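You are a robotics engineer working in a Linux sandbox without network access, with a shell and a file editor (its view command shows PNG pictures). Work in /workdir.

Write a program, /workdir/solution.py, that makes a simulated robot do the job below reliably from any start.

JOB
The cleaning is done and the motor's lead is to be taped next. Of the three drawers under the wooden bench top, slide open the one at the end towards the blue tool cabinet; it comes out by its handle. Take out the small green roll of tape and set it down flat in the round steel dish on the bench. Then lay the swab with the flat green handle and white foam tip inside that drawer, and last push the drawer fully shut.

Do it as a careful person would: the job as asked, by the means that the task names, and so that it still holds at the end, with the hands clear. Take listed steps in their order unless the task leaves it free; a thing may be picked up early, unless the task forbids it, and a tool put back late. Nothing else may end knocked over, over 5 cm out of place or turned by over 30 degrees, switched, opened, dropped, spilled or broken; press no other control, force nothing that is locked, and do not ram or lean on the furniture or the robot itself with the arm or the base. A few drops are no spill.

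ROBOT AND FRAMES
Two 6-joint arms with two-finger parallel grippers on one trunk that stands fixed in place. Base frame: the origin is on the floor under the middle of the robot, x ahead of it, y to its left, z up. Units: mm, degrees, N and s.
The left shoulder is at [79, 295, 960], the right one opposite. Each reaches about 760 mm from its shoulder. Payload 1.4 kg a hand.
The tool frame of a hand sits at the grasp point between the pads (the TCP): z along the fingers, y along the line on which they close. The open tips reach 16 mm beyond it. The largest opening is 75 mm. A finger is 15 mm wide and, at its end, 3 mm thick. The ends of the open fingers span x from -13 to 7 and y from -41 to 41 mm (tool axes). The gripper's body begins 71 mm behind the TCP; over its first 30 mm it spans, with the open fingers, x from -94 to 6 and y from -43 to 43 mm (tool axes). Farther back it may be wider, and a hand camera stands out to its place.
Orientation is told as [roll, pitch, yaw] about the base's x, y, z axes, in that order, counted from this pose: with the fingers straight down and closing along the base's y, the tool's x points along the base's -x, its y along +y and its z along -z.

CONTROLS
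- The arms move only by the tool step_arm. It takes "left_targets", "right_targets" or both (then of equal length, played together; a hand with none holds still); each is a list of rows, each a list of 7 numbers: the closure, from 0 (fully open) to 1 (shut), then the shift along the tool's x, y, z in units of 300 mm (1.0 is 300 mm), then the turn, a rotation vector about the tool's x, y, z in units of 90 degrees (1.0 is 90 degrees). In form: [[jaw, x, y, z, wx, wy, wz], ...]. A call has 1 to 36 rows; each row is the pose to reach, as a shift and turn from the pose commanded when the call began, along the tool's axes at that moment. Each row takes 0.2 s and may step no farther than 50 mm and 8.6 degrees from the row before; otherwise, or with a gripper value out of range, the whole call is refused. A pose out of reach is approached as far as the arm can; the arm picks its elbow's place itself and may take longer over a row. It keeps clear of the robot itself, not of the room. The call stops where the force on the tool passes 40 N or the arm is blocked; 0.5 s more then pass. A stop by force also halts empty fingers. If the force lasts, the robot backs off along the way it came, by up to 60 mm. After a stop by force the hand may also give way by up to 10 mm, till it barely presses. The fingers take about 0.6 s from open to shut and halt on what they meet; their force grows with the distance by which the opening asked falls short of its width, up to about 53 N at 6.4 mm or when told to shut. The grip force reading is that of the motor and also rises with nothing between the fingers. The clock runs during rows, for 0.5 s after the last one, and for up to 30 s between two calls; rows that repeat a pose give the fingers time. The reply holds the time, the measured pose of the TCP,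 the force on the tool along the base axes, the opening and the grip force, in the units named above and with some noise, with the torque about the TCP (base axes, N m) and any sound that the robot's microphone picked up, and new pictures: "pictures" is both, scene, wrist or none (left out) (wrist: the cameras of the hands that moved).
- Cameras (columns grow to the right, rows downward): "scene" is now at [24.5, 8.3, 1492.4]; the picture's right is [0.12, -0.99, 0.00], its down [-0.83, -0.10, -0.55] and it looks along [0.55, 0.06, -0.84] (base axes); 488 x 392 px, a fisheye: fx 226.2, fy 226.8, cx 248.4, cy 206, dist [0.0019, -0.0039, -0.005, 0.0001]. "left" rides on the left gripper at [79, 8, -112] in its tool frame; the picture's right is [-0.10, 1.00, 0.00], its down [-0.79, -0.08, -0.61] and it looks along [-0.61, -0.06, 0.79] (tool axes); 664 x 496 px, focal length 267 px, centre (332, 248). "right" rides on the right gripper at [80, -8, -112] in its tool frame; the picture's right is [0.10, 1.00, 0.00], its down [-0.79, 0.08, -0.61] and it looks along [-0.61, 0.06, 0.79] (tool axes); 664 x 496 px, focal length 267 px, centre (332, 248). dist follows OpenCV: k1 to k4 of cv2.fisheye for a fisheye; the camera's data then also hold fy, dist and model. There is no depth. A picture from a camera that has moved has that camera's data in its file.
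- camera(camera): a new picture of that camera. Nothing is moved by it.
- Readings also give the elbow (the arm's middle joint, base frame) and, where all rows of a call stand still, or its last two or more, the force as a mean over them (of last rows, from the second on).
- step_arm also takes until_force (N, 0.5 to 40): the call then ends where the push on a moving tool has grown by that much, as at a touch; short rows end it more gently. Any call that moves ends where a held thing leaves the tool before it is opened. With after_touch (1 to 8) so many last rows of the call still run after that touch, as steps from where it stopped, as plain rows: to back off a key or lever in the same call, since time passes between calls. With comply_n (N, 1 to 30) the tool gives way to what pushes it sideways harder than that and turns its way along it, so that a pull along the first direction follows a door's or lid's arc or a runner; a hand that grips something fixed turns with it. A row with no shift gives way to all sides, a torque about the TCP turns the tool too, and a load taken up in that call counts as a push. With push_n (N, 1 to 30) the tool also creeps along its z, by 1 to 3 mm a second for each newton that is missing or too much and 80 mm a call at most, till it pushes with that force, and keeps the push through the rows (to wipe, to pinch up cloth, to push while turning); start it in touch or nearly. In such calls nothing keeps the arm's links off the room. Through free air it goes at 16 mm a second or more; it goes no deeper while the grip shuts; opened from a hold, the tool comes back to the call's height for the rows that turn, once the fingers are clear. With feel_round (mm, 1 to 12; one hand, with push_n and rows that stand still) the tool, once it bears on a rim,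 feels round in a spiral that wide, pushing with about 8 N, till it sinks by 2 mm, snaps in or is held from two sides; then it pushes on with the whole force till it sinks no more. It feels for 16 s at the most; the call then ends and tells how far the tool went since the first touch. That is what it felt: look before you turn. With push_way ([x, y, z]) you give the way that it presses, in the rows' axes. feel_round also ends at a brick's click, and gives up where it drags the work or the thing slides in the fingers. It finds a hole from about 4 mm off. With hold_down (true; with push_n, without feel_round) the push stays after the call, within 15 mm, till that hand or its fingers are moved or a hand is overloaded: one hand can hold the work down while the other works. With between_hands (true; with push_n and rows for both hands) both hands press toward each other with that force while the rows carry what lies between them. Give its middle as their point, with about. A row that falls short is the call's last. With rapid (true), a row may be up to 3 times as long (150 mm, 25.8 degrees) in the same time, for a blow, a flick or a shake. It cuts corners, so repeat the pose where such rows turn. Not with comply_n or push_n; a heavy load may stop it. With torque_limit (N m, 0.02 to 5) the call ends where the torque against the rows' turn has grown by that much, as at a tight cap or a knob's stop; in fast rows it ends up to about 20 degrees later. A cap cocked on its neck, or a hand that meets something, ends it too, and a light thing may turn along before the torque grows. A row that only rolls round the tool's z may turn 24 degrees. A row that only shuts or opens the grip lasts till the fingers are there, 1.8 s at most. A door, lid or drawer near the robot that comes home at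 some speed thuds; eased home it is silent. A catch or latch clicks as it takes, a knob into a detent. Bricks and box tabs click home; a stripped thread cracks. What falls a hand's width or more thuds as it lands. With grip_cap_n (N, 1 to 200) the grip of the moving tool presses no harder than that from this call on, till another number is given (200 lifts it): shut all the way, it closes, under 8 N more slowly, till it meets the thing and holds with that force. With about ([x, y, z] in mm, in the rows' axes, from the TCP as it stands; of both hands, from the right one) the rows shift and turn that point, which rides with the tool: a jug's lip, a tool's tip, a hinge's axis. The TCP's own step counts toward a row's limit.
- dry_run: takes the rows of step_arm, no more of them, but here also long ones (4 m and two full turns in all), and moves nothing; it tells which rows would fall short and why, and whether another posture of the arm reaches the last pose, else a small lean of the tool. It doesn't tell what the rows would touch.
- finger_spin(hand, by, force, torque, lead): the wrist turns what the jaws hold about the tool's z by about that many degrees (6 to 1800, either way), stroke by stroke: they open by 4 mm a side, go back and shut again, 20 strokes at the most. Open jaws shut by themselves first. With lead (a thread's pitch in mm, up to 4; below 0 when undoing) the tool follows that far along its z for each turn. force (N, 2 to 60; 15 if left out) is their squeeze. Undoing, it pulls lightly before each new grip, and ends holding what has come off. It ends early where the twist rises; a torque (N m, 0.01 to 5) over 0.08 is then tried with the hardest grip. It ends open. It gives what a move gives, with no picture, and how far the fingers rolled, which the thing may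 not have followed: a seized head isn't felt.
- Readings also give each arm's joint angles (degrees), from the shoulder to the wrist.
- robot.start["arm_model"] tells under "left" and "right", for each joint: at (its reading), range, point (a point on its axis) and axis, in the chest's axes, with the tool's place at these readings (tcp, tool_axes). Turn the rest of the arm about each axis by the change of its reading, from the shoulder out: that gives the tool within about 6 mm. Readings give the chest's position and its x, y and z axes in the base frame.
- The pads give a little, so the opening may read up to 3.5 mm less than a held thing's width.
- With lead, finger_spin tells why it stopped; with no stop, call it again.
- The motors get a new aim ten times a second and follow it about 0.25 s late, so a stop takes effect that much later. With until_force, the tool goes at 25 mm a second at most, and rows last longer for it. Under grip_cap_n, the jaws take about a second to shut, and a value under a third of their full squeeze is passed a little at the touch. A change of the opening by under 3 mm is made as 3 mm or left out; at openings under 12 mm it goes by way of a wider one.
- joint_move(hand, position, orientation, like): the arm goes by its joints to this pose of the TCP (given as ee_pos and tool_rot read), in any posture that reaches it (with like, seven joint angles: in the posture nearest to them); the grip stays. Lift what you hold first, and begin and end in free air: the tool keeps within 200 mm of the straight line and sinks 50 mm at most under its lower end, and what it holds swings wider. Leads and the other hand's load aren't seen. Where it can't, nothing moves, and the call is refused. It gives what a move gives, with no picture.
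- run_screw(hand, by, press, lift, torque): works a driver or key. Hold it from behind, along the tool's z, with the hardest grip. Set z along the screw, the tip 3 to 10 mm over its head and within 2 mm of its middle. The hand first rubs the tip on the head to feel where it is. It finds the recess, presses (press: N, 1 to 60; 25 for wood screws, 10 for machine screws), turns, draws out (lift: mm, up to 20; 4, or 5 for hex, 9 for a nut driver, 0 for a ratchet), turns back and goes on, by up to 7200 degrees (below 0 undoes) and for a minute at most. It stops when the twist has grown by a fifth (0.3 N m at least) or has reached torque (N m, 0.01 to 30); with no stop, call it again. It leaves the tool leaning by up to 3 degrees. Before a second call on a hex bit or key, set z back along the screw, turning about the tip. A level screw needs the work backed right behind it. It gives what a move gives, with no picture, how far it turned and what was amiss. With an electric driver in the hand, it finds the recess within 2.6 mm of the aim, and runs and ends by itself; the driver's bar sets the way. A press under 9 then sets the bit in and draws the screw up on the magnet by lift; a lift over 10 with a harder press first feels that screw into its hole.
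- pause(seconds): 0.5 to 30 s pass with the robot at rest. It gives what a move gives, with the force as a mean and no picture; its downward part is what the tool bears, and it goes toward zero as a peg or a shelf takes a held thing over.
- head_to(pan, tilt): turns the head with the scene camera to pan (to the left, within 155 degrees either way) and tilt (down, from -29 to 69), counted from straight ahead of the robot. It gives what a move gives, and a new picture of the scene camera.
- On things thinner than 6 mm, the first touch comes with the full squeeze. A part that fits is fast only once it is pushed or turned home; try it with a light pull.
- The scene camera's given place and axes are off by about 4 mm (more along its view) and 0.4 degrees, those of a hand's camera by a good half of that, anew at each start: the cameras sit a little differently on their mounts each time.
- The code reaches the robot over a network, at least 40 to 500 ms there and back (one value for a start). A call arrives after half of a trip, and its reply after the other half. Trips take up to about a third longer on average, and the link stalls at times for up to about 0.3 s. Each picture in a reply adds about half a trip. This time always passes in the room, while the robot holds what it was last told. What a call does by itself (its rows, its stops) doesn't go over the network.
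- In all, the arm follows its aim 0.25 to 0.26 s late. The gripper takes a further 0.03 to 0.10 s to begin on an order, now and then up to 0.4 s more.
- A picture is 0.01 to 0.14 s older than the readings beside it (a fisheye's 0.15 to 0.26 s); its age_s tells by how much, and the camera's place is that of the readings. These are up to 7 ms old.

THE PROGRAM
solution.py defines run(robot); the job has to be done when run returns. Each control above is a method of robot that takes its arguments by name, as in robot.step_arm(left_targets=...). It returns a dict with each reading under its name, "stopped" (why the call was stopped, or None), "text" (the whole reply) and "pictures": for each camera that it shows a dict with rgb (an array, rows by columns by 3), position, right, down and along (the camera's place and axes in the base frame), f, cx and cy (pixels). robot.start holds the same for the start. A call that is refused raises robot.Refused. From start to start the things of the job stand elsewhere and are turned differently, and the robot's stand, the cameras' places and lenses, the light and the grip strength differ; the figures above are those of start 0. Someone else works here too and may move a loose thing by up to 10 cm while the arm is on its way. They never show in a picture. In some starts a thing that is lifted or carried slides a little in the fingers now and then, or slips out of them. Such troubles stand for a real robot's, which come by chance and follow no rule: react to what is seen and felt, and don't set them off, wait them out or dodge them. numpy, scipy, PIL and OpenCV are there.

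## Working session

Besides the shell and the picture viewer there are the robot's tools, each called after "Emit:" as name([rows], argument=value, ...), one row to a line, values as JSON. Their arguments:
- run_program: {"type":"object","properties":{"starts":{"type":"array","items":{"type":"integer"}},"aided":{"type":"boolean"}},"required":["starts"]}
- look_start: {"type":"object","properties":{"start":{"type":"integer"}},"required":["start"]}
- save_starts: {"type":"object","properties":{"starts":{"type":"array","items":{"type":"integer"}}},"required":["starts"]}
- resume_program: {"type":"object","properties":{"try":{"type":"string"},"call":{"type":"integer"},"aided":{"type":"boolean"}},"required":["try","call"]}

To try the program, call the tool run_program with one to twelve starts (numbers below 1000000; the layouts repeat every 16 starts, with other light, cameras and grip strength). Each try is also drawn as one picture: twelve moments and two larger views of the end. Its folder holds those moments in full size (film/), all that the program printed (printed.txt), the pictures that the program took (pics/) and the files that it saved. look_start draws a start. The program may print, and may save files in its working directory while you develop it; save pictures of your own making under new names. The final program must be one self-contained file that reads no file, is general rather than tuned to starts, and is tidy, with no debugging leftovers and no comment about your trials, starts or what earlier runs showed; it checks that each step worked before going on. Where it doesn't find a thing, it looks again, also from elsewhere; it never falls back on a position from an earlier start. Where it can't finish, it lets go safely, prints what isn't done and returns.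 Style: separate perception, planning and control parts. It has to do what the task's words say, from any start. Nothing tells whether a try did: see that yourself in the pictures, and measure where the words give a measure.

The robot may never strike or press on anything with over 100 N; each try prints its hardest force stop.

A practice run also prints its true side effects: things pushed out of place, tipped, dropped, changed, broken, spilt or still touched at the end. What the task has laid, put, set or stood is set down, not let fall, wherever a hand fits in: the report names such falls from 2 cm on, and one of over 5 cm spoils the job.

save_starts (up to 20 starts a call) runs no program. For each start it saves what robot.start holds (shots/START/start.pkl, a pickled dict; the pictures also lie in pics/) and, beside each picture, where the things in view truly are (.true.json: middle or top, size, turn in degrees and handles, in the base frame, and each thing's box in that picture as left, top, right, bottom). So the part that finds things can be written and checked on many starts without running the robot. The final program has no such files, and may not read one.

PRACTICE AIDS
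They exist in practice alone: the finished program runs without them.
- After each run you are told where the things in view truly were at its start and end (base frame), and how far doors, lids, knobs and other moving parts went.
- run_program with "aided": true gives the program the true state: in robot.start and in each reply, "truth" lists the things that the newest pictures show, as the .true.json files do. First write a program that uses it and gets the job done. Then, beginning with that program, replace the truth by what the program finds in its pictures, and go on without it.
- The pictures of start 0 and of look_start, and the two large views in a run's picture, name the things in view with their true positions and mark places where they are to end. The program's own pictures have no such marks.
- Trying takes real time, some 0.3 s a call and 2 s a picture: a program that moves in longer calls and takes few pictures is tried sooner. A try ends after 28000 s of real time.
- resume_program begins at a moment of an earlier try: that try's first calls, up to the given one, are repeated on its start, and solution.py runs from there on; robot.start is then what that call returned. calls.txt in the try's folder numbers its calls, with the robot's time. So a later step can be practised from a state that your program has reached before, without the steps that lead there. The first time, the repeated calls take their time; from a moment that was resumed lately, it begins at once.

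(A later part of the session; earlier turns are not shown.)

```bash
cd /workdir; ls; ls runs | tail -25; wc -l src/*.py; cat dev/show.sh; cat dev/final.py
```

```text
dev
m0.png
m1.png
pics
runs
shots
solution.py
src
start0
v.png
v2.png
v_dish.png
v_handle.png
v_swab.png
v_tape.png
024_start159
025_start208
025_start209
025_start210
025_start211
025_start212
025_start213
025_start214
025_start215
025_start216
025_start217
025_start218
025_start219
026_start209
026_start215
027_start129
027_start143
027_start18
027_start209
027_start215
027_start216
027_start220
027_start221
027_start222
027_start3
   307 src/10_base.py
   755 src/20_perception.py
   672 src/30_plan.py
   185 src/50_control.py
   486 src/60_job.py
  2405 total
#!/bin/bash
# usage: show.sh run [from] [to]   (truth lines only where they change)
f=/workdir/runs/$1/dbg.txt
awk -v a=${2:-0} -v b=${3:-9999} '/^#/{n=substr($1,2)+0} /^     T/{k=$2 $3; if($2=="drawer")k="d"; if(last[k]==$0)next; last[k]=$0} n>=a&&n<=b' $f | sed "s/{'grip_cap_n': 30.0}/CAP/; s/(the readings are from.*//; s/joint_move.*/joint_move/; s/, / /g; s/insulating //; s/steel parts //; s/foam //" | cut -c1-200
"""builds the final solution.py (no dbg lines) at the given path"""
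import glob,re,sys
parts=[re.sub(r'(?m)^ *dbg\(.*\)\n','',open(f).read()).strip('\n') for f in sorted(glob.glob('/workdir/src/*.py'))]
text='\n\n\n'.join(parts)+'\n'
assert 'dbg' not in text
open(sys.argv[1],'w').write(text)
```

```bash
cd /workdir; cat src/10_base.py src/50_control.py
```

```text
"""Open the bench drawer nearest the blue cabinet, put its green tape in the steel dish,
lay the green swab in the drawer and shut it.

Parts: geometry, robot model, perception, planning, control and the job itself.
The head's camera finds the bench and the things roughly. Before each grip and each
setting down in the dish, the camera of that hand finds them exactly. Each step is
checked by sight or by feel, and planned anew if it did not work out.

Lengths are in mm and angles in degrees, in the robot's base frame unless noted.
"""
from contextlib import suppress
from copy import copy
from dataclasses import dataclass, field, replace
from functools import cached_property
from itertools import product, takewhile
from typing import Callable

import cv2
import numpy as np
from scipy import ndimage, optimize
from scipy.spatial.transform import Rotation

# ======================================================================================
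# The furniture and the things of the job
# ======================================================================================
# Bench frame: the origin lies under the middle of the shut drawer's handle, u runs along
# the bench's front to the right of someone facing it, and v runs into the bench.

BENCH_TOP, BENCH_UNDERSIDE = 800.0, 760.0
BENCH_LENGTH, BENCH_DEPTH = 1400.0, 700.0
BENCH_EDGE = 20.0            # v of the top's front edge
BENCH_CLEAR_DEPTH = 440.0    # v beyond which tall equipment stands
DRAWER_PITCH = 421.0         # from one drawer's middle to the next
DRAWER_FRONT, DRAWER_PANEL = 36.5, 17.5
DRAWER_HALF, DRAWER_INNER_HALF = 208.0, 196.0
DRAWER_BOTTOM, DRAWER_FLOOR, DRAWER_RIM = 625.0, 667.5, 756.0
BENCH_CLUTTER_HEIGHT, DRAWER_CLUTTER_HEIGHT, ROLL_HEIGHT = 32.0, 62.0, 28.0
HANDLE_Z, HANDLE_HALF, HANDLE_RADIUS = 705.0, 66.0, 5.5
LABEL_Z, LABEL_HALF, FRONT_LOW = 737.5, (41.0, 10.0), 659.5

TAPE_RADIUS, TAPE_CORE, TAPE_HEIGHT = 31.0, 20.0, 19.0
DISH_RADIUS, DISH_FLOOR_RADIUS, DISH_HEIGHT, DISH_FLOOR = 55.0, 49.0, 27.0, 2.0
SWAB_HALF, SWAB_NECK = 61.5, 31.5      # from its middle to its ends and to its foam tip
SWAB_WIDTH, SWAB_HEIGHT = 12.0, 10.0   # of its handle
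FOAM_WIDTH, FOAM_HEIGHT = 20.0, 14.0

SIDES = ("left", "right")
UP = np.array([0.0, 0.0, 1.0])


class Setback(Exception):
    """A step did not work out."""


# ======================================================================================
# Geometry
# ======================================================================================

def unit(vector):
    vector = np.asarray(vector, float)
    return vector / np.linalg.norm(vector, axis=-1, keepdims=True)


def turn(axis, angle):
    """Rotation matrices about the x, y or z axis; angle may be an array."""
    angle = np.radians(np.asarray(angle, float))
    i = "xyz".index(axis)
    j, k = (i + 1) % 3, (i + 2) % 3
    matrix = np.zeros(angle.shape + (3, 3))
    matrix[..., i, i] = 1
    matrix[..., j, j] = matrix[..., k, k] = np.cos(angle)
    matrix[..., k, j] = np.sin(angle)
    matrix[..., j, k] = -np.sin(angle)
    return matrix


def direction(heading):
    """The level unit vector with this heading."""
    return turn("z", heading)[..., 0]


def heading_of(vector):
    return np.degrees(np.arctan2(vector[..., 1], vector[..., 0]))


def wrap(angle, period=360.0):
    return (angle + period / 2) % period - period / 2


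def rotation_vector(matrix):
    return Rotation.from_matrix(matrix).as_rotvec(degrees=True)


def rotation_matrix(vector):
    return Rotation.from_rotvec(vector, degrees=True).as_matrix()


FINGERS_DOWN = np.diag([-1.0, 1.0, -1.0])


def tool_axes(heading, tilt, bank=0.0):
    """Fingers tilted from straight down towards the heading; unless banked, they close level."""
    return turn("z", heading) @ turn("x", bank) @ turn("y", -np.asarray(tilt, float)) @ FINGERS_DOWN


@dataclass(frozen=True)
class Pose:
    position: np.ndarray
    axes: np.ndarray

    def shifted(self, shift):
        return Pose(self.position + shift, self.axes)

    def turned(self, rotation, pivot):
        return Pose(pivot + rotation @ (self.position - pivot), rotation @ self.axes)

    def place(self, points):
        """Points of this frame in the base frame."""
        return self.position + np.asarray(points, float) @ self.axes.T

    def relative_to(self, frame):
        return Pose((self.position - frame.position) @ frame.axes, frame.axes.T @ self.axes)

    def backed(self, distance):
        return self.shifted(-distance * self.axes[:, 2])

    def towards(self, other, fractions):
        """Positions and axes on the straight way to another pose."""
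        fractions = np.asarray(fractions, float)[:, None]
        spin = rotation_vector(self.axes.T @ other.axes)
        return (self.position + fractions * (other.position - self.position),
                self.axes @ rotation_matrix(fractions * spin))

    def gap(self, other):
        """Distance and angle to another pose."""
        return (np.linalg.norm(other.position - self.position),
                np.linalg.norm(rotation_vector(self.axes.T @ other.axes)))


@dataclass(frozen=True)
class Bench:
    """Where the bench stands, told by the drawer of the job."""
    origin: np.ndarray
    heading: float      # of v
    end: int = 1        # the drawer is at the right (1) or the left (-1) end

    @property
    def axes(self):
        return turn("z", self.heading - 90.0)

    @property
    def inward(self):
        return direction(self.heading)

    @property
    def span(self):
        """u of the top's left and right ends."""
        middle = -self.end * DRAWER_PITCH
        return middle - BENCH_LENGTH / 2, middle + BENCH_LENGTH / 2

    def to_base(self, points):
        return np.asarray(points, float) @ self.axes.T + self.origin

    def to_bench(self, points):
        return (np.asarray(points, float) - self.origin) @ self.axes

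    def handle(self, opened):
        return self.to_base([0.0, -opened, HANDLE_Z])


# ======================================================================================
# Robot model
# ======================================================================================
# A posture is [azimuth, shoulder, elbow, wrist pitch, wrist yaw, roll], with the same
# senses for both arms.

SHOULDER = {"left": np.array([60.0, 300.0, 960.0]), "right": np.array([60.0, -300.0, 960.0])}
SHOULDER_OFFSET, UPPER_ARM, ELBOW_OFFSET, FOREARM, WRIST_LINK = 20.0, 264.0, 60.0, 245.0, 74.0
WRIST_TO_TCP = np.array([44.0, 0.0, 166.3])
POSTURE_MIN = np.array([-146.0, -86.0, 2.0, -86.0, -86.0, -116.0])
POSTURE_MAX = np.array([146.0, 116.0, 173.0, 86.0, 86.0, 116.0])
FULL_OPENING, FINGERTIP = 75.0, 16.0
CAMERA_AT, CAMERA_AXIS = np.array([79.0, 0.0, -112.0]), np.array([-0.61, 0.0, 0.79])
PLATE = (np.array([-90.0, -445.0, 782.0]), np.array([176.0, 445.0, 872.0]))
MAST_AT, MAST_RADIUS, STAND_RADIUS = np.array([-30.0, 0.0]), 45.0, 70.0


def arm_frames(side, postures):
    """Joint centres, TCP and tool axes for postures (N, 6)."""
    azimuth, shoulder, elbow, pitch, yaw, roll = np.atleast_2d(postures).T
    radial = direction(azimuth)

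    def along(angle):
        angle = np.radians(angle)[:, None]
        return np.sin(angle) * radial + np.cos(angle) * UP

    lean = shoulder + elbow + pitch
    joints = {"shoulder": SHOULDER[side] + SHOULDER_OFFSET * radial}
    joints["elbow"] = joints["shoulder"] + UPPER_ARM * along(shoulder)
    joints["crook"] = joints["elbow"] + ELBOW_OFFSET * along(shoulder + elbow - 90)
    joints["pitch"] = joints["crook"] + FOREARM * along(shoulder + elbow)
    joints["wrist"] = joints["pitch"] + WRIST_LINK * along(lean)
    joints["motor"] = joints["wrist"] + 55.0 * along(lean - 90)
    axes = turn("z", azimuth) @ turn("y", lean) @ turn("x", -yaw) @ turn("z", roll)
    return joints, joints["wrist"] + axes @ WRIST_TO_TCP, axes


def pose_at(side, posture):
    _, positions, axes = arm_frames(side, posture)
    return Pose(positions[0], axes[0])


def upper_limits(postures):
    """The straighter the elbow, the less far the wrist bends down."""
    limits = np.broadcast_to(POSTURE_MAX, np.shape(postures)).copy()
    limits[..., 3] = np.minimum(limits[..., 3], 68.0 + 0.22 * np.asarray(postures)[..., 2])
    return limits


def solve_postures(side, positions, axes):
    """Postures for TCP poses, and the room left to the limits (below 0: out of reach)."""
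    positions = np.atleast_2d(positions)
    axes = np.broadcast_to(axes, (len(positions), 3, 3))
    wrist = positions - axes @ WRIST_TO_TCP - SHOULDER[side]
    azimuth = heading_of(wrist)
    local = turn("z", -azimuth) @ axes
    yaw = np.degrees(np.arcsin(np.clip(local[:, 1, 2], -1, 1)))
    lean = np.degrees(np.arctan2(local[:, 0, 2], local[:, 2, 2]))
    rest = turn("x", yaw) @ turn("y", -lean) @ local
    roll = heading_of(rest[:, :, 0])
    out = (np.hypot(wrist[:, 0], wrist[:, 1]) - SHOULDER_OFFSET
           - WRIST_LINK * np.sin(np.radians(lean)))
    up = wrist[:, 2] - WRIST_LINK * np.cos(np.radians(lean))
    span, lower = np.hypot(out, up), np.hypot(FOREARM, ELBOW_OFFSET)
    bend = np.arccos(np.clip((span**2 - UPPER_ARM**2 - lower**2) / (2 * UPPER_ARM * lower), -1, 1))
    shoulder = np.degrees(np.arctan2(out, up)
                          - np.arctan2(lower * np.sin(bend), UPPER_ARM + lower * np.cos(bend)))
    elbow = np.degrees(bend + np.arctan2(ELBOW_OFFSET, FOREARM))
    postures = np.stack([azimuth, shoulder, elbow, wrap(lean - shoulder - elbow), yaw, roll], 1)
    to_limits = np.minimum(postures - POSTURE_MIN, upper_limits(postures) - postures).min(1)
    return postures, np.minimum(2.0 * to_limits, UPPER_ARM + lower - span)


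def posture_for(side, pose):
    return solve_postures(side, pose.position, pose.axes)[0][0]


def room_at(side, pose):
    return solve_postures(side, pose.position, pose.axes)[1][0]


def bounded(postures, least_elbow=21.0):
    """Within the joints' ranges, and with the elbow not quite straight."""
    least = POSTURE_MIN - 1
    least[2] = least_elbow
    postures = np.maximum(postures, least)
    return np.minimum(postures, upper_limits(postures) + 1)


def finger_balls(opening):
    """Balls (x, y, z, radius) in the tool frame along the edges of both fingers."""
    balls = []
    for rise in (2, 7, 13, 19, 26, 34, 44, 58, 74):
        thickness = 3.0 + 0.28 * rise
        radius = 1.5 + 0.04 * rise
        front, back = 6.0 - radius, -5.0 - 0.9 * rise + radius
        outline = ((front, radius), (front, thickness - radius), (back, radius),
                   ((front + back) / 2, 0.7 * thickness - radius))
        balls += [(x, sign * (opening / 2 + y), FINGERTIP - rise, radius)
                  for x, y in outline for sign in (-1, 1)]
    return np.array(balls)


def hand_balls(side):
    """Balls in the tool frame for the gripper's body and its camera."""
    camera_y = 8.0 if side == "left" else -8.0
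    balls = [(x, y, -86.0, 18.0) for x in (-78, -44, -10) for y in (-32, 0, 32)]
    balls += [(-44.0, 0.0, z, 34.0) for z in (-112, -138)]
    balls += [(x, camera_y, -122.0, 11.0) for x in (5, 25, 45, 62)]
    balls += [(80.0, camera_y, -114.0, 17.0)]
    return np.array(balls)


def arm_balls(joints):
    """Centres (N, M, 3) and radii of balls along the links; the upper arm comes first."""
    links = (("shoulder", "elbow", 6, 38.0), ("crook", "pitch", 7, 34.0),
             ("pitch", "motor", 2, 40.0), ("wrist", "motor", 2, 34.0))
    centres, radii = [], []
    for start, end, count, radius in links:
        share = np.linspace(0, 1, count)[:, None]
        centres.append(joints[start][:, None] * (1 - share) + joints[end][:, None] * share)
        radii += [radius] * count
    return np.concatenate(centres, 1), np.array(radii)


def place_balls(balls, positions, axes):
    return positions[:, None] + balls[:, :3] @ np.swapaxes(axes, 1, 2), balls[:, 3]


def body_balls(side, posture, opening=FULL_OPENING):
    """All balls of one arm in one posture."""
    joints, position, axes = arm_frames(side, posture)
    links, link_radii = arm_balls(joints)
    tool = np.vstack([hand_balls(side), finger_balls(opening)])
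    hand, hand_radii = place_balls(tool, position, axes)
    return np.vstack([links[0], hand[0]]), np.concatenate([link_radii, hand_radii])



# ======================================================================================
# Control
# ======================================================================================
# The joints are soft and stick: each comes to rest short of its command, by an amount
# that depends on which way it was turning. Commands therefore lead the aim.

LEAD_FORWARD = np.array([0.3, 0.55, 0.45, 0.4, 0.25, 0.3])
LEAD_BACKWARD = np.array([0.3, 0.9, 1.0, 0.4, 0.25, 0.3])
LEAD_AGAINST_SAG = np.array([0.0, -0.9, -1.0, 0.0, 0.0, 0.0])
GRIP_FORCE = 30.0
MOST_ROWS = 36


class Arm:
    """One arm: turns poses into rows and keeps track of what it was told and where it is."""

    def __init__(self, robot, side):
        self.robot, self.side = robot, side
        self.reply = robot.start
        self.command = self.pose
        self.command_is_known = False
        self.opening_asked = FULL_OPENING
        self.way_out = []       # poses through which it leaves the tight place it is in

    def reading(self, name):
        return self.reply[f"{self.side}_{name}"]

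    @property
    def pose(self):
        angles = Rotation.from_euler("xyz", self.reading("tool_rot"), degrees=True)
        return Pose(np.array(self.reading("ee_pos")), angles.as_matrix() @ FINGERS_DOWN)

    @property
    def posture(self):
        return posture_for(self.side, self.pose)

    @property
    def opening(self):
        return self.reading("opening")

    @property
    def is_loaded(self):
        return self.opening_asked == 0 and self.opening > 4.0

    def grips(self, width, widest=None):
        return self.is_loaded and width - 6.0 < self.opening < (widest or width) + 4.0

    @property
    def is_borne(self):
        return self.reading("wrist_force")[2] > 9.0

    def rows(self, poses):
        closure = float(np.clip(1 - self.opening_asked / FULL_OPENING, 0, 1))
        back = self.command.axes.T
        return [[closure, *map(float, back @ (pose.position - self.command.position) / 300.0),
                 *map(float, rotation_vector(back @ pose.axes) / 90.0)] for pose in poses]

    def send(self, poses, **options):
        """One call through these poses; tells whether it was stopped on the way."""
        self.reply = self.robot.step_arm(**{f"{self.side}_targets": self.rows(poses)},
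                                         pictures="none", **options)
        if "out of reach" in self.reply["text"]:
            self.command_is_known = False
            if self.pose.gap(poses[-1])[0] > 25.0:
                self.command = self.pose
                raise Setback(f"the {self.side} arm does not reach")
        if "left the tool" in (self.reply["stopped"] or ""):
            self.opening_asked = max(self.opening, 20.0)
        if self.reply["stopped"]:
            self.command, self.command_is_known = self.pose, False
            return True
        self.command = poses[-1]
        return False

    def follow(self, poses):
        """Goes through poses, a row each, in as few calls as may be."""
        while poses:
            count = min(MOST_ROWS, len(poses))
            while count > 1 and max(self.command.gap(pose)[1] for pose in poses[:count]) > 150:
                count -= 1
            if self.send(poses[:count]):
                nearly_there = self.pose.gap(poses[count - 1])[0] < 20.0
                if not (nearly_there and "blocked" in self.reply["stopped"]):
                    raise Setback(f"the {self.side} arm was stopped on its way")
            poses = poses[count:]

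    def line_to(self, goal, step):
        """Rows on the straight way; shoulder and elbow turn slowly, or a stretched arm would swing."""
        distance, angle = self.command.gap(goal)
        bend = np.abs(posture_for(self.side, goal) - posture_for(self.side, self.command))[1:3].max()
        count = int(max(distance / step, angle / 6.0, bend / 1.5)) + 1
        return list(map(Pose, *self.command.towards(goal, np.arange(1, count + 1) / count)))

    def slide(self, goal, step=20.0):
        self.follow(self.line_to(goal, step))

    def press(self, goal, force, step=3.0):
        """Goes slowly towards a goal, as far as it reaches; tells whether the force stopped it."""
        def is_reached(pose):
            posture = posture_for(self.side, pose)
            return np.abs(posture - bounded(posture)).max() < 1.0

        poses = list(takewhile(is_reached, self.line_to(goal, step)))[:MOST_ROWS]
        return bool(poses) and self.send(poses, until_force=force)

    def travel(self, path, step=36.0):
        """Follows a path of postures, rather above than below it, starting and ending gently."""
        self.settle_command()
        path = np.vstack([posture_for(self.side, self.command), bounded(path[1:] + LEAD_AGAINST_SAG)])
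        _, positions, axes = arm_frames(self.side, path)
        shifts = np.linalg.norm(np.diff(positions, axis=0), axis=1) / step
        turns = np.linalg.norm(rotation_vector(np.swapaxes(axes[:-1], 1, 2) @ axes[1:]), axis=1)
        swings = np.abs(np.diff(path, axis=0)).max(1)
        progress = np.append(0, np.cumsum(np.max([shifts, turns / 7.5, swings / 9.0], 0) + 1e-9))
        paces = np.r_[0.4, 0.8, np.ones(max(int(progress[-1]) - 2, 0)), 0.8, 0.6, 0.4, 0.25, 0.1]
        marks = np.cumsum(paces) / paces.sum() * progress[-1]
        rows = np.stack([np.interp(marks, progress, joint) for joint in path.T], 1)
        _, positions, axes = arm_frames(self.side, rows)
        self.follow(list(map(Pose, positions, axes)))

    def settle_command(self):
        """In free air, tells the arm a pose outright if its command is in doubt or far off."""
        distance, angle = self.pose.gap(self.command)
        if not self.command_is_known or distance > 22.0 or angle > 3.5:
            pose, self.command_is_known = self.pose, True
            with suppress(self.robot.Refused):
                self.reply = self.robot.joint_move(
                    hand=self.side, position=self.reading("ee_pos"),
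                    orientation=self.reading("tool_rot"), like=self.reading("joint angles"))
                self.command = pose

    def lead(self, goal):
        """The command that brings each joint to where it is at the goal."""
        aim, now = posture_for(self.side, goal), self.posture
        commanded = posture_for(self.side, self.command)
        sense = np.sign(aim - now)
        least = np.where(sense > 0, LEAD_FORWARD, LEAD_BACKWARD)
        push = sense * np.clip(sense * (commanded - now), least, 2.5 * least)
        return pose_at(self.side, bounded(np.where(np.abs(aim - now) > 0.08, aim + push, commanded)))

    def reach(self, goal, within=1.5, height_within=4.0, step=15.0):
        """Goes straight to a pose nearby and corrects until the arm reads it."""
        for _ in range(4):
            miss = goal.position - self.pose.position
            is_aligned = self.pose.gap(goal)[1] < 2.5
            if is_aligned and np.hypot(*miss[:2]) < within and abs(miss[2]) < height_within:
                return
            self.slide(self.lead(goal), step)

    def lower(self, goal, beyond, near=12.0, step=7.0):
        """Goes down to a goal and a little beyond, in steps once it is near, until it is held up.

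        Returns how far before the goal that was, or None if it met nothing."""
        def short():
            return self.pose.position[2] - goal.position[2]

        stalls = 0
        while stalls < 2:
            before = short()
            if before < -beyond:
                return None
            advance = max(step, before - near) + 0.6 * step * stalls
            if self.send(self.line_to(self.lead(goal.shifted((before - advance) * UP)), 10.0)):
                break
            stalls = stalls + 1 + self.is_borne if before - short() < 0.25 * step else 0
        return short()

    def ease_off(self):
        """Takes the press off what the hand bears on."""
        self.slide(self.pose)

    def picture(self):
        """A picture from the hand, once the soft joints have come to rest."""
        self.reply = self.robot.pause(seconds=1.2)
        return self.robot.camera(camera=self.side)["pictures"][self.side]

    def set_opening(self, opening):
        self.opening_asked = opening
        self.send([self.command] * 3, grip_cap_n=GRIP_FORCE)

    def back_out(self):
        while self.way_out:
            self.slide(self.lead(self.way_out.pop()), 15.0)
```

```bash
cd /workdir; cat src/60_job.py
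```

```text
# ======================================================================================
# The job
# ======================================================================================

AJAR = 40.0
SEEN_GAP = 2.5      # the most that a shut drawer may seem to stand out
FELT_GAP = 7.0      # the same if it was also felt to shut


@dataclass(frozen=True)
class Grip:
    """A thing in a hand: its pose in the tool frame, and where and how it was taken."""
    thing: Thing
    hold: Pose
    station: Station
    shift: np.ndarray
    skew: np.ndarray

    @property
    def balls(self):
        return np.c_[self.hold.place(self.thing.balls[:, :3]), self.thing.balls[:, 3]]


class Job:
    """What is known of the room, and the steps of the job."""

    def __init__(self, robot):
        self.robot = robot
        self.troubles = (Setback, robot.Refused, ValueError)    # the last: no data to fit or choose from
        self.arms = {side: Arm(robot, side) for side in SIDES}
        self.camera_errors = {side: camera_error(robot.start["pictures"][side], arm.pose)
                              for side, arm in self.arms.items()}
        dbg("CAMERAS", self.camera_errors)
        self.cast = np.zeros(3)
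        self.head_shift = np.zeros(3)   # by which what the head sees is corrected
        self.bench = None
        self.opened = 0.0
        self.clutter = ()           # that of the bench top comes first, then that of the drawer
        self.decoys = []            # places of what looked like the tape while the drawer was shut
        self.dish = None
        self.mishaps = ()
        self.grip = None
        self.tried = []             # places at which a thing was sought in vain
        self.lost_at = []           # where the hand was when a thing slipped out of it
        self.lies_badly = False     # a close look showed the tape in the dish, but not flat
        self.home_push = 15.0       # grows with each try to shut the drawer
        self.shut_sight = None      # the stroke of the hand that saw the drawer shut, and what it saw

    # ---------------------------------------------------------------- moving about

    @property
    def world(self):
        return World({side: arm.posture for side, arm in self.arms.items()}, self.bench, self.opened,
                     self.clutter, self.dish, self.mishaps)

    def go(self, arm, posture):
        """Moves an arm to a posture on a clear way, with what it holds."""
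        load = self.grip.balls if self.grip and arm.is_loaded else None
        opening = max(arm.opening, arm.opening_asked)
        for margin in (32.0, 16.0):
            path = Router(self.world, arm.side, opening, load, margin).route(arm.posture, posture)
            if path is not None:
                return arm.travel(path)
        raise Setback(f"the {arm.side} arm has no clear way")

    def park(self, azimuth=130.0):
        """Draws both arms in and aside, out of the head's view."""
        for arm in self.arms.values():
            arm.back_out()
        for side, arm in self.arms.items():
            if np.abs(arm.posture - parked(side, azimuth)).max() > 6.0:
                self.go(arm, parked(side, azimuth))

    def insist(self, step, tries):
        """Repeats a step until it tells that its aim is met."""
        reason = "the step does not come to an end"
        for _ in range(tries):
            try:
                if step():
                    return
            except self.troubles as trouble:
                reason = str(trouble)
        raise Setback(reason)

    def withdraw(self):
        """Sets down what a hand still holds and draws the arms in, as far as that can be done."""
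        with suppress(*self.troubles):
            if self.holder():
                self.put_back(self.holder())
        with suppress(*self.troubles):
            if self.holder():
                self.lower_and_release(self.holder(), self.holder().pose.shifted(-150.0 * UP), 150.0)
        with suppress(*self.troubles):
            self.park()

    # ---------------------------------------------------------------- looking

    def head_picture(self, pan, tilt):
        return self.robot.head_to(pan=float(pan), tilt=float(tilt))["pictures"]["scene"]

    def head_view(self, picture):
        return scene_view(picture, self.cast, self.world.postures, self.head_shift)

    def hand_picture(self, arm):
        picture = arm.picture()
        error = arm.pose.axes @ self.camera_errors[arm.side]
        return {**picture, "position": picture["position"] - error}

    def hand_view(self, arm):
        return hand_view(self.hand_picture(arm), arm.pose, arm.opening)

    def survey(self):
        """Finds the bench, and at which of its ends the blue cabinet stands."""
        views = []
        for azimuth, pans in ((130.0, (0, 75, -75)), (60.0, (150, -150)), (95.0, (-40, 40, 115, -115))):
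            self.park(azimuth)
            pictures = [self.head_picture(pan, 45) for pan in pans]
            self.cast = self.cast if views else colour_cast(pictures)
            views += [self.head_view(picture) for picture in pictures]
            bench = find_bench(views)
            cabinet = bench and find_cabinet(views, bench)
            if cabinet is not None:
                self.bench = sharpen_bench(views, bench_towards(bench, cabinet))
                self.clutter = (bench_clutter(views, self.bench),)
                likenesses = find_likenesses(TAPE, views, self.bench, strictness=0.6)
                self.decoys = [pose.position for pose in likenesses]
                dbg("DECOYS", self.decoys)
                return True
        raise Setback("the bench or the blue cabinet is not to be seen")

    def vantage_views(self):
        """Views of the work place: from the head, with the arms here and there, then from the hands."""
        pan = heading_of(self.bench.to_base([-50.0 * self.bench.end, 60.0, 0.0]))
        for azimuth, aside in ((130.0, 0.0), (130.0, 35.0), (130.0, -35.0), (90.0, 0.0)):
            self.park(azimuth)
            yield self.head_view(self.head_picture(pan + aside, 55))
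        places = self.bench.to_base([[0.0, 130.0 - self.opened, DRAWER_FLOOR], [0.0, 200.0, BENCH_TOP],
                                     [-250.0 * self.bench.end, 200.0, BENCH_TOP]])
        for place in [*self.lost_at, *places]:
            self.park()
            lookout = plan_lookout(self.world, place)
            if lookout:
                arm = self.arms[lookout[0]]
                self.go(arm, lookout[1])
                yield self.hand_view(arm).hide_horizon()

    def locate(self, thing):
        """Finds a thing and the dish anew, with all that lies around them."""
        def tries_at(pose):
            return sum(radial_distance(pose.position, place) < 30.0 for place in self.tried)

        views, found, dish = [], [], None
        for view in self.vantage_views():
            views.append(view)
            if len(views) == 1:
                self.opened = find_opening(view, self.bench, self.opened) or self.opened
                dbg("OPENED", self.opened)
            dish = dish or find_dish([view], self.bench)
            self.dish = dish.position if dish else self.dish
            decoys = self.decoys if thing is TAPE else [self.dish]
            found += find_thing(thing, view, self.bench, self.opened, decoys)
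            if min(map(tries_at, found), default=2) < 2 and (dish or thing is not TAPE):
                break
        if not found or self.dish is None:
            raise Setback(f"the {'dish' if found else thing.name} is not to be seen")
        pose = min(found, key=tries_at)
        patches = (bench_clutter(views, self.bench).without([self.dish], DISH_RADIUS + 36.0),
                   *drawer_clutter(views, self.bench, self.opened))
        self.clutter = tuple(patch.without(pose.place(thing.balls[:, :3]), 26.0) for patch in patches)
        return pose

    def is_in_place(self, thing, pose):
        if thing is TAPE:
            return radial_distance(pose.position, self.dish) < TAPE_RADIUS and not self.lies_badly
        return pose.position[2] < DRAWER_RIM

    # ---------------------------------------------------------------- the drawer

    def sight_handle(self, stroke):
        """Brings a hand before the handle; tells by how much that lies off for this hand."""
        arm = self.arms[stroke.side]
        look = stroke.pose(self.bench, self.opened).backed(look_distance(self.opened))
        self.park()
        arm.opening_asked = FULL_OPENING
        self.go(arm, posture_for(arm.side, look))
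        arm.reach(look, within=4.0, height_within=8.0)
        handle = Pose(self.bench.handle(self.opened), self.bench.axes)
        seen = sight(self.hand_view(arm), arm.pose, front_outline, Sighting(handle), spin=1.0)
        if seen is None:
            raise Setback("the drawer's handle is not where it should be")
        dbg("HANDLE", (seen.pose.position - handle.position) @ self.bench.axes, rotation_vector(seen.skew))
        return seen.pose.position - handle.position

    def grip_handle(self, stroke):
        """Sights the handle, feels its way onto it and grips it."""
        arm, shift = self.arms[stroke.side], self.sight_handle(stroke)
        self.shut_sight = self.shut_sight or (stroke, shift)
        aim = stroke.pose(self.bench, self.opened).shifted(shift)
        arm.opening_asked = HANDLE_OPENING
        arm.reach(aim.backed(HANDLE_BACK_OFF), within=2.5)
        arm.way_out = [aim.backed(HANDLE_BACK_OFF)]
        arm.reach(aim.backed(20.0), within=4.0)
        for force in (16.0, 20.0, 24.0):
            if (aim.position - arm.pose.position) @ aim.axes[:, 2] > 1.0:
                arm.press(arm.lead(aim.backed(-3.0)), force)
        arm.set_opening(0.0)
        return arm

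    def slide_drawer(self, stroke):
        """Slides the drawer by its handle to the stroke's goal; tells whether it was felt to shut.

        An arm that would be stretched at home leaves the last of the way to another grip."""
        self.mishaps += (stroke.shut,)
        arm, inward = self.grip_handle(stroke), self.bench.inward
        home, felt_shut = arm.pose.shifted(self.opened * inward), False
        try:
            brisk = np.clip(stroke.goal, min(self.opened, AJAR), max(self.opened, *TRAVELS))
            self.drag(arm, home.shifted(-brisk * inward))
            if stroke.goal == FULL_TRAVEL:
                arm.press(arm.command.shifted(-36.0 * inward), 18.0, 1.4)
            elif not stroke.goal and (self.opened < 2 * AJAR or room_at(arm.side, home) > 8.0):
                felt_shut = self.ease_home(arm, home)
        finally:
            self.opened = max((home.position - arm.pose.position) @ inward, 0.0)
            if felt_shut:       # a light push keeps the opening fingers from drawing it out again
                arm.press(arm.pose.shifted(12.0 * inward), 30.0, 1.4)
            else:
                arm.ease_off()
            arm.set_opening(HANDLE_OPENING)
            arm.way_out = [arm.pose.backed(HANDLE_BACK_OFF).shifted(4.0 * UP)]
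        return felt_shut

    def drag(self, arm, goal):
        """Takes the gripped drawer along, checking that it follows."""
        for _ in range(5):
            if not arm.grips(2 * HANDLE_RADIUS):
                raise Setback("the fingers do not hold the drawer's handle")
            left = (goal.position - arm.pose.position) @ self.bench.inward
            if abs(left) < 8.0:
                return
            stop = goal.shifted((np.clip(left, -110, 110) - left) * self.bench.inward)
            arm.slide(arm.lead(stop), 15.0)
        if abs(left) > 50.0:
            raise Setback("the drawer sticks")

    def ease_home(self, arm, home):
        """Presses on slowly, harder each time; tells whether the drawer stands firm, about at home."""
        inward, least = self.bench.inward, self.home_push
        self.home_push = min(least + 4.0, 23.0)
        for force in np.minimum(least + 3.0 * np.arange(6), 29.0):
            before = arm.pose
            is_firm = arm.press(arm.command.shifted(50.0 * inward), float(force), 1.4)
            gained, left = np.diff([before.position, arm.pose.position, home.position], axis=0) @ inward
            if force > least and gained < 1.0 and left < 10.0:
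                return is_firm
        return False

    def open_drawer(self):
        """Pulls the drawer out. Where head and hand differ about its place, it is taken between."""
        self.move_drawer(plan_stroke(self.world, TRAVELS))
        stroke, shift = self.shut_sight
        self.head_shift = shift * [0.6, 0.6, 0.0]
        self.bench = replace(self.bench, origin=self.bench.origin + self.head_shift)
        self.shut_sight = stroke, shift - self.head_shift
        return True

    def move_drawer(self, stroke):
        dbg("STROKE", stroke.side, stroke.goal)
        self.clutter = self.clutter[:1]
        self.slide_drawer(stroke)
        self.mishaps = self.mishaps[:-1]

    def shut_drawer(self):
        """Pushes the drawer in; tells whether it is shut, as seen from where it was first seen shut."""
        self.park()
        self.clutter = self.clutter[:1]
        felt_shut = self.slide_drawer(plan_stroke(self.world, [0.0, self.opened / 2]))
        if self.opened > 25.0:
            raise Setback("the drawer is still ajar")
        self.opened = 0.0
        stroke, shift = self.shut_sight
        self.opened = max((shift - self.sight_handle(stroke)) @ self.bench.inward, 0.0)
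        dbg("SHUT", self.opened, felt_shut)
        if self.opened > (FELT_GAP if felt_shut else SEEN_GAP):
            raise Setback("the drawer is still ajar")
        return True

    # ---------------------------------------------------------------- the loose things

    def holder(self):
        """The arm that holds a thing, or None."""
        arm = self.grip and self.arms[self.grip.station.side]
        return arm if arm and arm.is_loaded else None

    def check_hold(self):
        if not self.holder():
            raise Setback(f"the {self.grip.thing.name} slipped out of the fingers")

    def bring(self, thing):
        """Moves a thing one leg towards its place; tells whether it is seen to lie there."""
        if not self.holder():
            if self.grip:
                hand = self.arms[self.grip.station.side].pose
                self.lost_at = [np.append(hand.position[:2], BENCH_TOP)]
            self.grip = None
            pose = self.locate(thing)
            dbg("LOCATED", thing.name, pose.position, heading_of(pose.axes[:, 0]), self.dish)
            if self.is_in_place(thing, pose):
                return True
            self.park()
            station = Itinerary(self.world, thing).taking(pose)
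            stroke = plan_access(self.world, thing, pose, station)
            if stroke:
                self.move_drawer(stroke)
                return False
            self.tried.append(pose.position)
            if station is None:
                raise Setback(f"no arm can take the {thing.name} to its place")
            self.take(thing, pose, station)
        arm = self.holder()
        arm.back_out()
        held = thing if thing.is_round else replace(thing, gripped_at=self.grip.hold.position)
        station = Itinerary(self.world, held).setting(arm.side, self.grip.station.tilt)
        if station is None:
            self.mishaps += (self.grip.station.tool,)
            self.put_back(arm)
            raise Setback(f"the {arm.side} arm cannot bring the {thing.name} to its place")
        dbg("PUT", station)
        if station.is_goal and thing is TAPE:
            return self.set_in_dish(arm, station)
        self.set_down(arm, station)
        return False

    def sight_thing(self, arm, thing, expected, doubt):
        """A close look at a thing, which may lie flat or lean on something."""
        view = self.hand_view(arm)
        for lean in (0.0, 14.0):
            seen = sight(view, arm.pose, thing.outline, expected, doubt, thing.spin, lean)
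            if seen and seen.pose.position[2] > expected.pose.position[2] - 22.0:
                dbg("SEEN", thing.name, seen.pose.position, heading_of(seen.pose.axes[:, 0]), rotation_vector(seen.skew))
                return seen
        raise Setback(f"the {thing.name} is not where it was")

    def take(self, thing, pose, station):
        """Sights a thing from above, comes down on it and grips it."""
        dbg("TAKE", station)
        arm = self.arms[station.side]
        arm.opening_asked = thing.opening
        self.go(arm, first_look(self.world, station, thing, pose))
        self.mishaps += (station.tool,)
        seen = self.sight_thing(arm, thing, Sighting(pose), 1.0)
        aim, self.tried = taking_pose(station, pose, seen), []
        arm.reach(aim.shifted(station.hover), within=8.0, height_within=20.0)
        arm.way_out = [aim.shifted(station.hover)]
        for _ in range(4):
            arm.reach(aim.shifted(station.peek), within=2.0, height_within=6.0)
            seen = self.sight_thing(arm, thing, seen, 0.6)
            aim = taking_pose(station, pose, seen)
            if radial_distance(aim.position + station.peek, arm.pose.position) < 5.0:
                break
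        above = aim.shifted(thing.headroom * UP)
        arm.reach(above, within=5.0, height_within=10.0)
        arm.way_out = [aim.shifted(station.hover), above]
        short = arm.lower(aim, beyond=10.0, near=thing.headroom)
        spot = (station.place - pose.position) @ pose.axes
        offset = seen.as_seen_from(arm.pose).relative_to(arm.pose).place(spot)
        dbg("OFFSET", short, offset)
        if abs(offset[1]) > (thing.opening - thing.width) / 2 + 3.0 or (short or 0.0) > thing.rest + 3.0:
            raise Setback(f"the fingers came down beside the {thing.name}")
        if arm.is_borne:
            arm.ease_off()
        arm.set_opening(0.0)
        if not arm.grips(thing.width, thing.widest):
            arm.set_opening(thing.opening)
            raise Setback(f"the fingers missed the {thing.name}")
        lying = straightened(pose, station)
        tool = Pose(station.place - station.tool.axes @ (offset * [1, 0, 1]), station.tool.axes)
        self.grip = Grip(thing, lying.relative_to(tool), replace(station, place=lying.position),
                         seen.pose.position - pose.position, seen.skew)
        self.mishaps, self.lost_at, self.lies_badly = self.mishaps[:-1], [], False

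    def carry(self, arm, pose):
        self.check_hold()
        self.go(arm, posture_for(arm.side, within_reach(arm.side, pose, 25.0)))
        self.check_hold()
        arm.way_out = [arm.pose]

    def put_back(self, arm):
        arm.back_out()
        self.set_down(arm, self.grip.station)

    def set_down(self, arm, station):
        """Sets the held thing down; near where it was taken, the hand is read as much amiss as there."""
        grip = self.grip
        near = np.linalg.norm(station.place - grip.station.place) < 200.0
        shift, skew = (grip.shift, grip.skew) if near else (np.zeros(3), np.eye(3))
        aim = setting_pose(station, grip.thing, grip.hold, shift, skew, 15.0)
        self.carry(arm, aim.shifted(station.hover))
        self.mishaps += (station.tool,)
        above = within_reach(arm.side, aim.shifted(STRAIGHT_RISE * UP), 10.0)
        arm.reach(above, within=4.0, height_within=8.0)
        arm.way_out.append(arm.pose)
        self.lower_and_release(arm, aim, 30.0)
        self.mishaps = self.mishaps[:-1]

    def lower_and_release(self, arm, aim, doubt):
        """Lowers the held thing until it is borne, which has to be about at the aim, and lets go."""
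        self.check_hold()
        short = arm.lower(aim, beyond=doubt + 10.0)
        dbg("LOWERED", short)
        if short is None or short > doubt:
            raise Setback(f"the {self.grip.thing.name} did not come to rest at its place")
        arm.ease_off()
        arm.set_opening(max(self.grip.thing.width, arm.opening) + RELEASE_GAP + 4.0)
        self.grip = None
        arm.back_out()

    def sight_dish(self, arm, expected):
        """The dish, or None; the same picture tells how the tape now sits in the hand."""
        picture, tool = self.hand_picture(arm), arm.pose
        hold = sight_held(hand_view(picture, tool, arm.opening), tool, tape_outline, self.grip.hold)
        self.grip = replace(self.grip, hold=hold or self.grip.hold)
        load = self.grip.hold.place(TAPE_SOLID)
        seen = search_dish(hand_view(picture, tool, arm.opening, load), tool, expected)
        dbg("DISH", hold and (hold.position, rotation_vector(tool.axes @ hold.axes)), seen and (seen.pose.position, rotation_vector(seen.skew)))
        return seen

    def follow_dish(self, seen):
        """Takes up where the dish has been moved to."""
        def from_head():
            return find_dish([self.head_view(self.head_picture(heading_of(self.dish), 50))], self.bench)

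        dish = seen.pose if seen else from_head()
        if dish is None:
            self.park()
            dish = from_head()
        if dish is None:
            raise Setback("the dish is not where it was")
        self.dish = np.append(dish.position[:2], BENCH_TOP)

    def set_in_dish(self, arm, station):
        """Sets the tape in the dish, unless that has moved; tells whether it is seen to lie there."""
        seen = Sighting(Pose(self.dish, np.eye(3)))
        slack = 12.0 - radial_distance(station.place, self.dish)

        def aim():
            shift = seen.pose.position - self.dish
            return setting_pose(station, TAPE, self.grip.hold, shift, seen.skew, slack)

        self.carry(arm, aim().shifted(station.hover))
        self.mishaps += (station.tool,)
        for look in range(5):
            seen = self.sight_dish(arm, seen)
            if seen is None or radial_distance(seen.pose.position, self.dish) > 40.0:
                arm.back_out()
                self.follow_dish(seen)
                return False
            above = above_dish(station, aim())
            if look and radial_distance(above.position, arm.pose.position) < 6.0:
                break
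            arm.reach(above, within=2.5, height_within=6.0)
        arm.way_out = [within_reach(arm.side, aim().shifted(station.hover), 25.0), arm.pose]
        self.lower_and_release(arm, aim(), 14.0)
        verdict = tape_in_dish(self.hand_view(arm), arm.pose, seen)
        self.lies_badly = verdict is False
        return bool(verdict)


def run(robot):
    job = Job(robot)
    steps = [("find the drawer", job.survey, 2),
             ("open the drawer", job.open_drawer, 4),
             ("set the tape in the dish", lambda: job.bring(TAPE), 12),
             ("lay the swab in the drawer", lambda: job.bring(SWAB), 12),
             ("shut the drawer", job.shut_drawer, 8)]
    try:
        while steps:
            job.insist(*steps[0][1:])
            steps.pop(0)
        outcome = "Done: the tape is in the dish, and the swab is in the shut drawer."
    except Setback as setback:
        outcome = f"Gave up because {setback}. Not done: {'; '.join(step[0] for step in steps)}."
    job.withdraw()
    print(outcome)
```

```bash
cd /workdir; dev/show.sh 027_start209 38 62
```

```text
#38 t=93.8 l n=2 p=[338.6 289.5 685.7] F=[3.2 -3.8 7.3] o=74.5 g=0.1   
     T drawer 298.2
#39 t=94.8 l n=1 p=[336.5 290.6 684.5] F=[2.3 -2.0 13.1] o=74.5 g=0.0   
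     T drawer 300.5
     T tape [333.0 308.0 677.0] 60.0 0
OFFSET 0.72 [-1.3  5.3 10.3]
#40 t=95.9 l n=2 p=[336.3 290.6 686.7] F=[0.7 0.5 3.4] o=74.8 g=0.1   
     T drawer 300.8
#41 t=97.8 l n=3 p=[336.0 291.1 686.6] F=[1.3 -1.0 3.1] o=61.3 g=27.7 CAP  
     T tape [338.0 308.0 677.0] 59.0 0
#42 t=99.8 l n=6 p=[329.9 291.9 717.5] F=[2.8 -2.9 -4.4] o=61.3 g=26.9   
     T tape [332.0 308.0 708.0] 60.0 1
#43 t=101.7 l n=6 p=[335.5 290.1 755.6] F=[0.9 -1.6 -4.1] o=61.3 g=27.6   
     T tape [337.0 306.0 745.0] 60.0 1
PUT left t45.0 h-15 [684.7  76.6 817.6] hov[-16.7   4.5  70. ] peek70 goal=True q=[-20.4  73.7  33.6  27.9   3.8  -3.8]
#44 t=107.5 l n=24 p=[670.4 80.0 911.1] F=[-13.1 4.6 -1.9] o=61.3 g=27.1   
     T tape [664.0 93.0 856.0] -44.0 1
#45 pause t=109.4 [670.6 80.1 912.3] [-11.8 4.0 -3.1] [-122.4 -517.6 1004.1] [0.7 -0.3 0.1]
     T tape [675.0 89.0 882.0] -44.0 4
#46 camera {'camera': 'left'} 
   fit tape_outline 0.71 0.94 [-0.5 -0.5  0.9 -0.1  0.1  0.1  0.   0.   0. ]
   fit dish_outline 0.7 0.88 [-0.4 -2.  -0.5  1.7 -0.9 -0.7  0.   0.   0. ]
   fit dish_outline 0.74 0.88 [ 0.  -0.1 -0.   0.  -0.  -0.4  0.   0.   0. ]
DISH (array([-3.8 -0.6 14.9]) array([-17.    1.7 164.9])) (array([713.2  57.6 820.8]) array([-1.5 -7.2 -1.8]))
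#47 t=115.2 l n=7 p=[702.4 59.4 882.8] F=[-13.1 5.4 -0.7] o=61.3 g=27.2   
     T tape [693.0 77.0 830.0] -46.0 7
#48 t=116.0 l n=1 p=[694.2 63.0 852.5] F=[0.2 0.0 -1.3] o=61.3 g=27.7  stopped in row 1 (left hand): the force on the tool passed its limit at 40 N 
     T tape [689.0 78.0 819.0] -47.0 6
     T dish [702.0 72.0 813.0] -130.0 0
SETBACK the left arm was stopped on its way
#49 t=118.6 l n=9 p=[670.3 81.6 929.6] F=[14.9 -6.5 1.1] o=61.3 g=27.6   
     T tape [677.0 89.0 898.0] -44.0 6
PUT left t50.0 h-45 [686.5  80.3 817. ] hov[-13.3  13.3  70. ] peek66 goal=True q=[-15.   72.9  37.3  23.8 -22.5  20.3]
#50 joint_move
     T tape [675.0 89.0 891.0] -44.0 6
#51 t=122.3 l n=9 p=[673.1 95.9 915.9] F=[-4.8 1.3 -0.2] o=61.3 g=27.9   
     T tape [676.0 96.0 888.0] -74.0 10
#52 pause t=124.2 [673.1 95.9 915.8] [-3.8 -0.9 -0.4] [-122.4 -517.6 1004.1] [-0.2 -1.2 0.3]
#53 camera {'camera': 'left'} 
   fit tape_outline 0.66 0.92 [ 0.2 -0.2  0.  -0.1  0.1  0.1  0.   0.  -0. ]
   fit dish_outline 0.77 0.97 [-0.4 -2.1  0.1  0.9 -0.8 -0.7  0.   0.   0. ]
   fit dish_outline 0.8 0.97 [-0.  -0.  -0.   0.   0.  -0.2  0.   0.  -0. ]
DISH (array([-2.9 -0.3 15. ]) array([-19.5   5.3 134.4])) (array([705.2  64.9 819.5]) array([-1.3 -7.5  0.2]))
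#54 t=129.7 l n=4 p=[692.6 74.3 877.3] F=[-6.5 3.2 0.5] o=61.3 g=27.8   
     T tape [698.0 78.0 849.0] -75.0 14
#55 t=130.8 l n=1 p=[697.7 77.2 883.7] F=[-16.2 4.3 -0.1] o=61.3 g=27.5   
     T tape [702.0 78.0 855.0] -75.0 15
#56 t=131.9 l n=1 p=[696.3 74.1 881.7] F=[10.9 -2.2 0.5] o=61.3 g=27.6   
     T tape [701.0 78.0 852.0] -75.0 14
#57 pause t=133.8 [695.8 74.4 880.3] [3.7 -1.2 0.5] [-122.4 -517.6 1004.1] [1.2 -0.3 0.9]
     T tape [701.0 78.0 851.0] -75.0 14
#58 camera {'camera': 'left'} 
   fit tape_outline 0.67 0.94 [-0.1 -0.3  0.2  0.  -0.  -0.1  0.   0.   0. ]
   fit dish_outline 0.65 0.8 [-0.  -0.  -0.1 -0.  -0.2  0.5  0.   0.   0. ]
   fit dish_outline 0.66 0.82 [ 0.1  0.   0.  -0.  -0.   0.3  0.   0.   0. ]
DISH (array([-3.5 -0.3 15.9]) array([-25.8   3.7 133. ])) (array([704.2  60.7 821.9]) array([-1.2 -7.6 -0.2]))
#59 t=140.1 l n=4 p=[690.4 70.3 848.9] F=[2.1 0.1 -0.1] o=61.3 g=27.3   
     T tape [696.0 75.0 820.0] -75.0 12
#60 t=141.2 l n=2 p=[701.7 69.9 849.8] F=[11.5 -3.0 2.9] o=61.3 g=27.8   
     T tape [708.0 71.0 821.0] -76.0 16
#61 t=142.5 l n=2 p=[698.4 67.6 848.2] F=[-12.0 3.8 2.5] o=61.3 g=27.8   
     T tape [707.0 72.0 821.0] -76.0 15
LOWERED 1.13
#62 t=143.6 l n=2 p=[699.7 69.5 850.2] F=[-3.3 1.6 0.5] o=61.3 g=28.1   
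```

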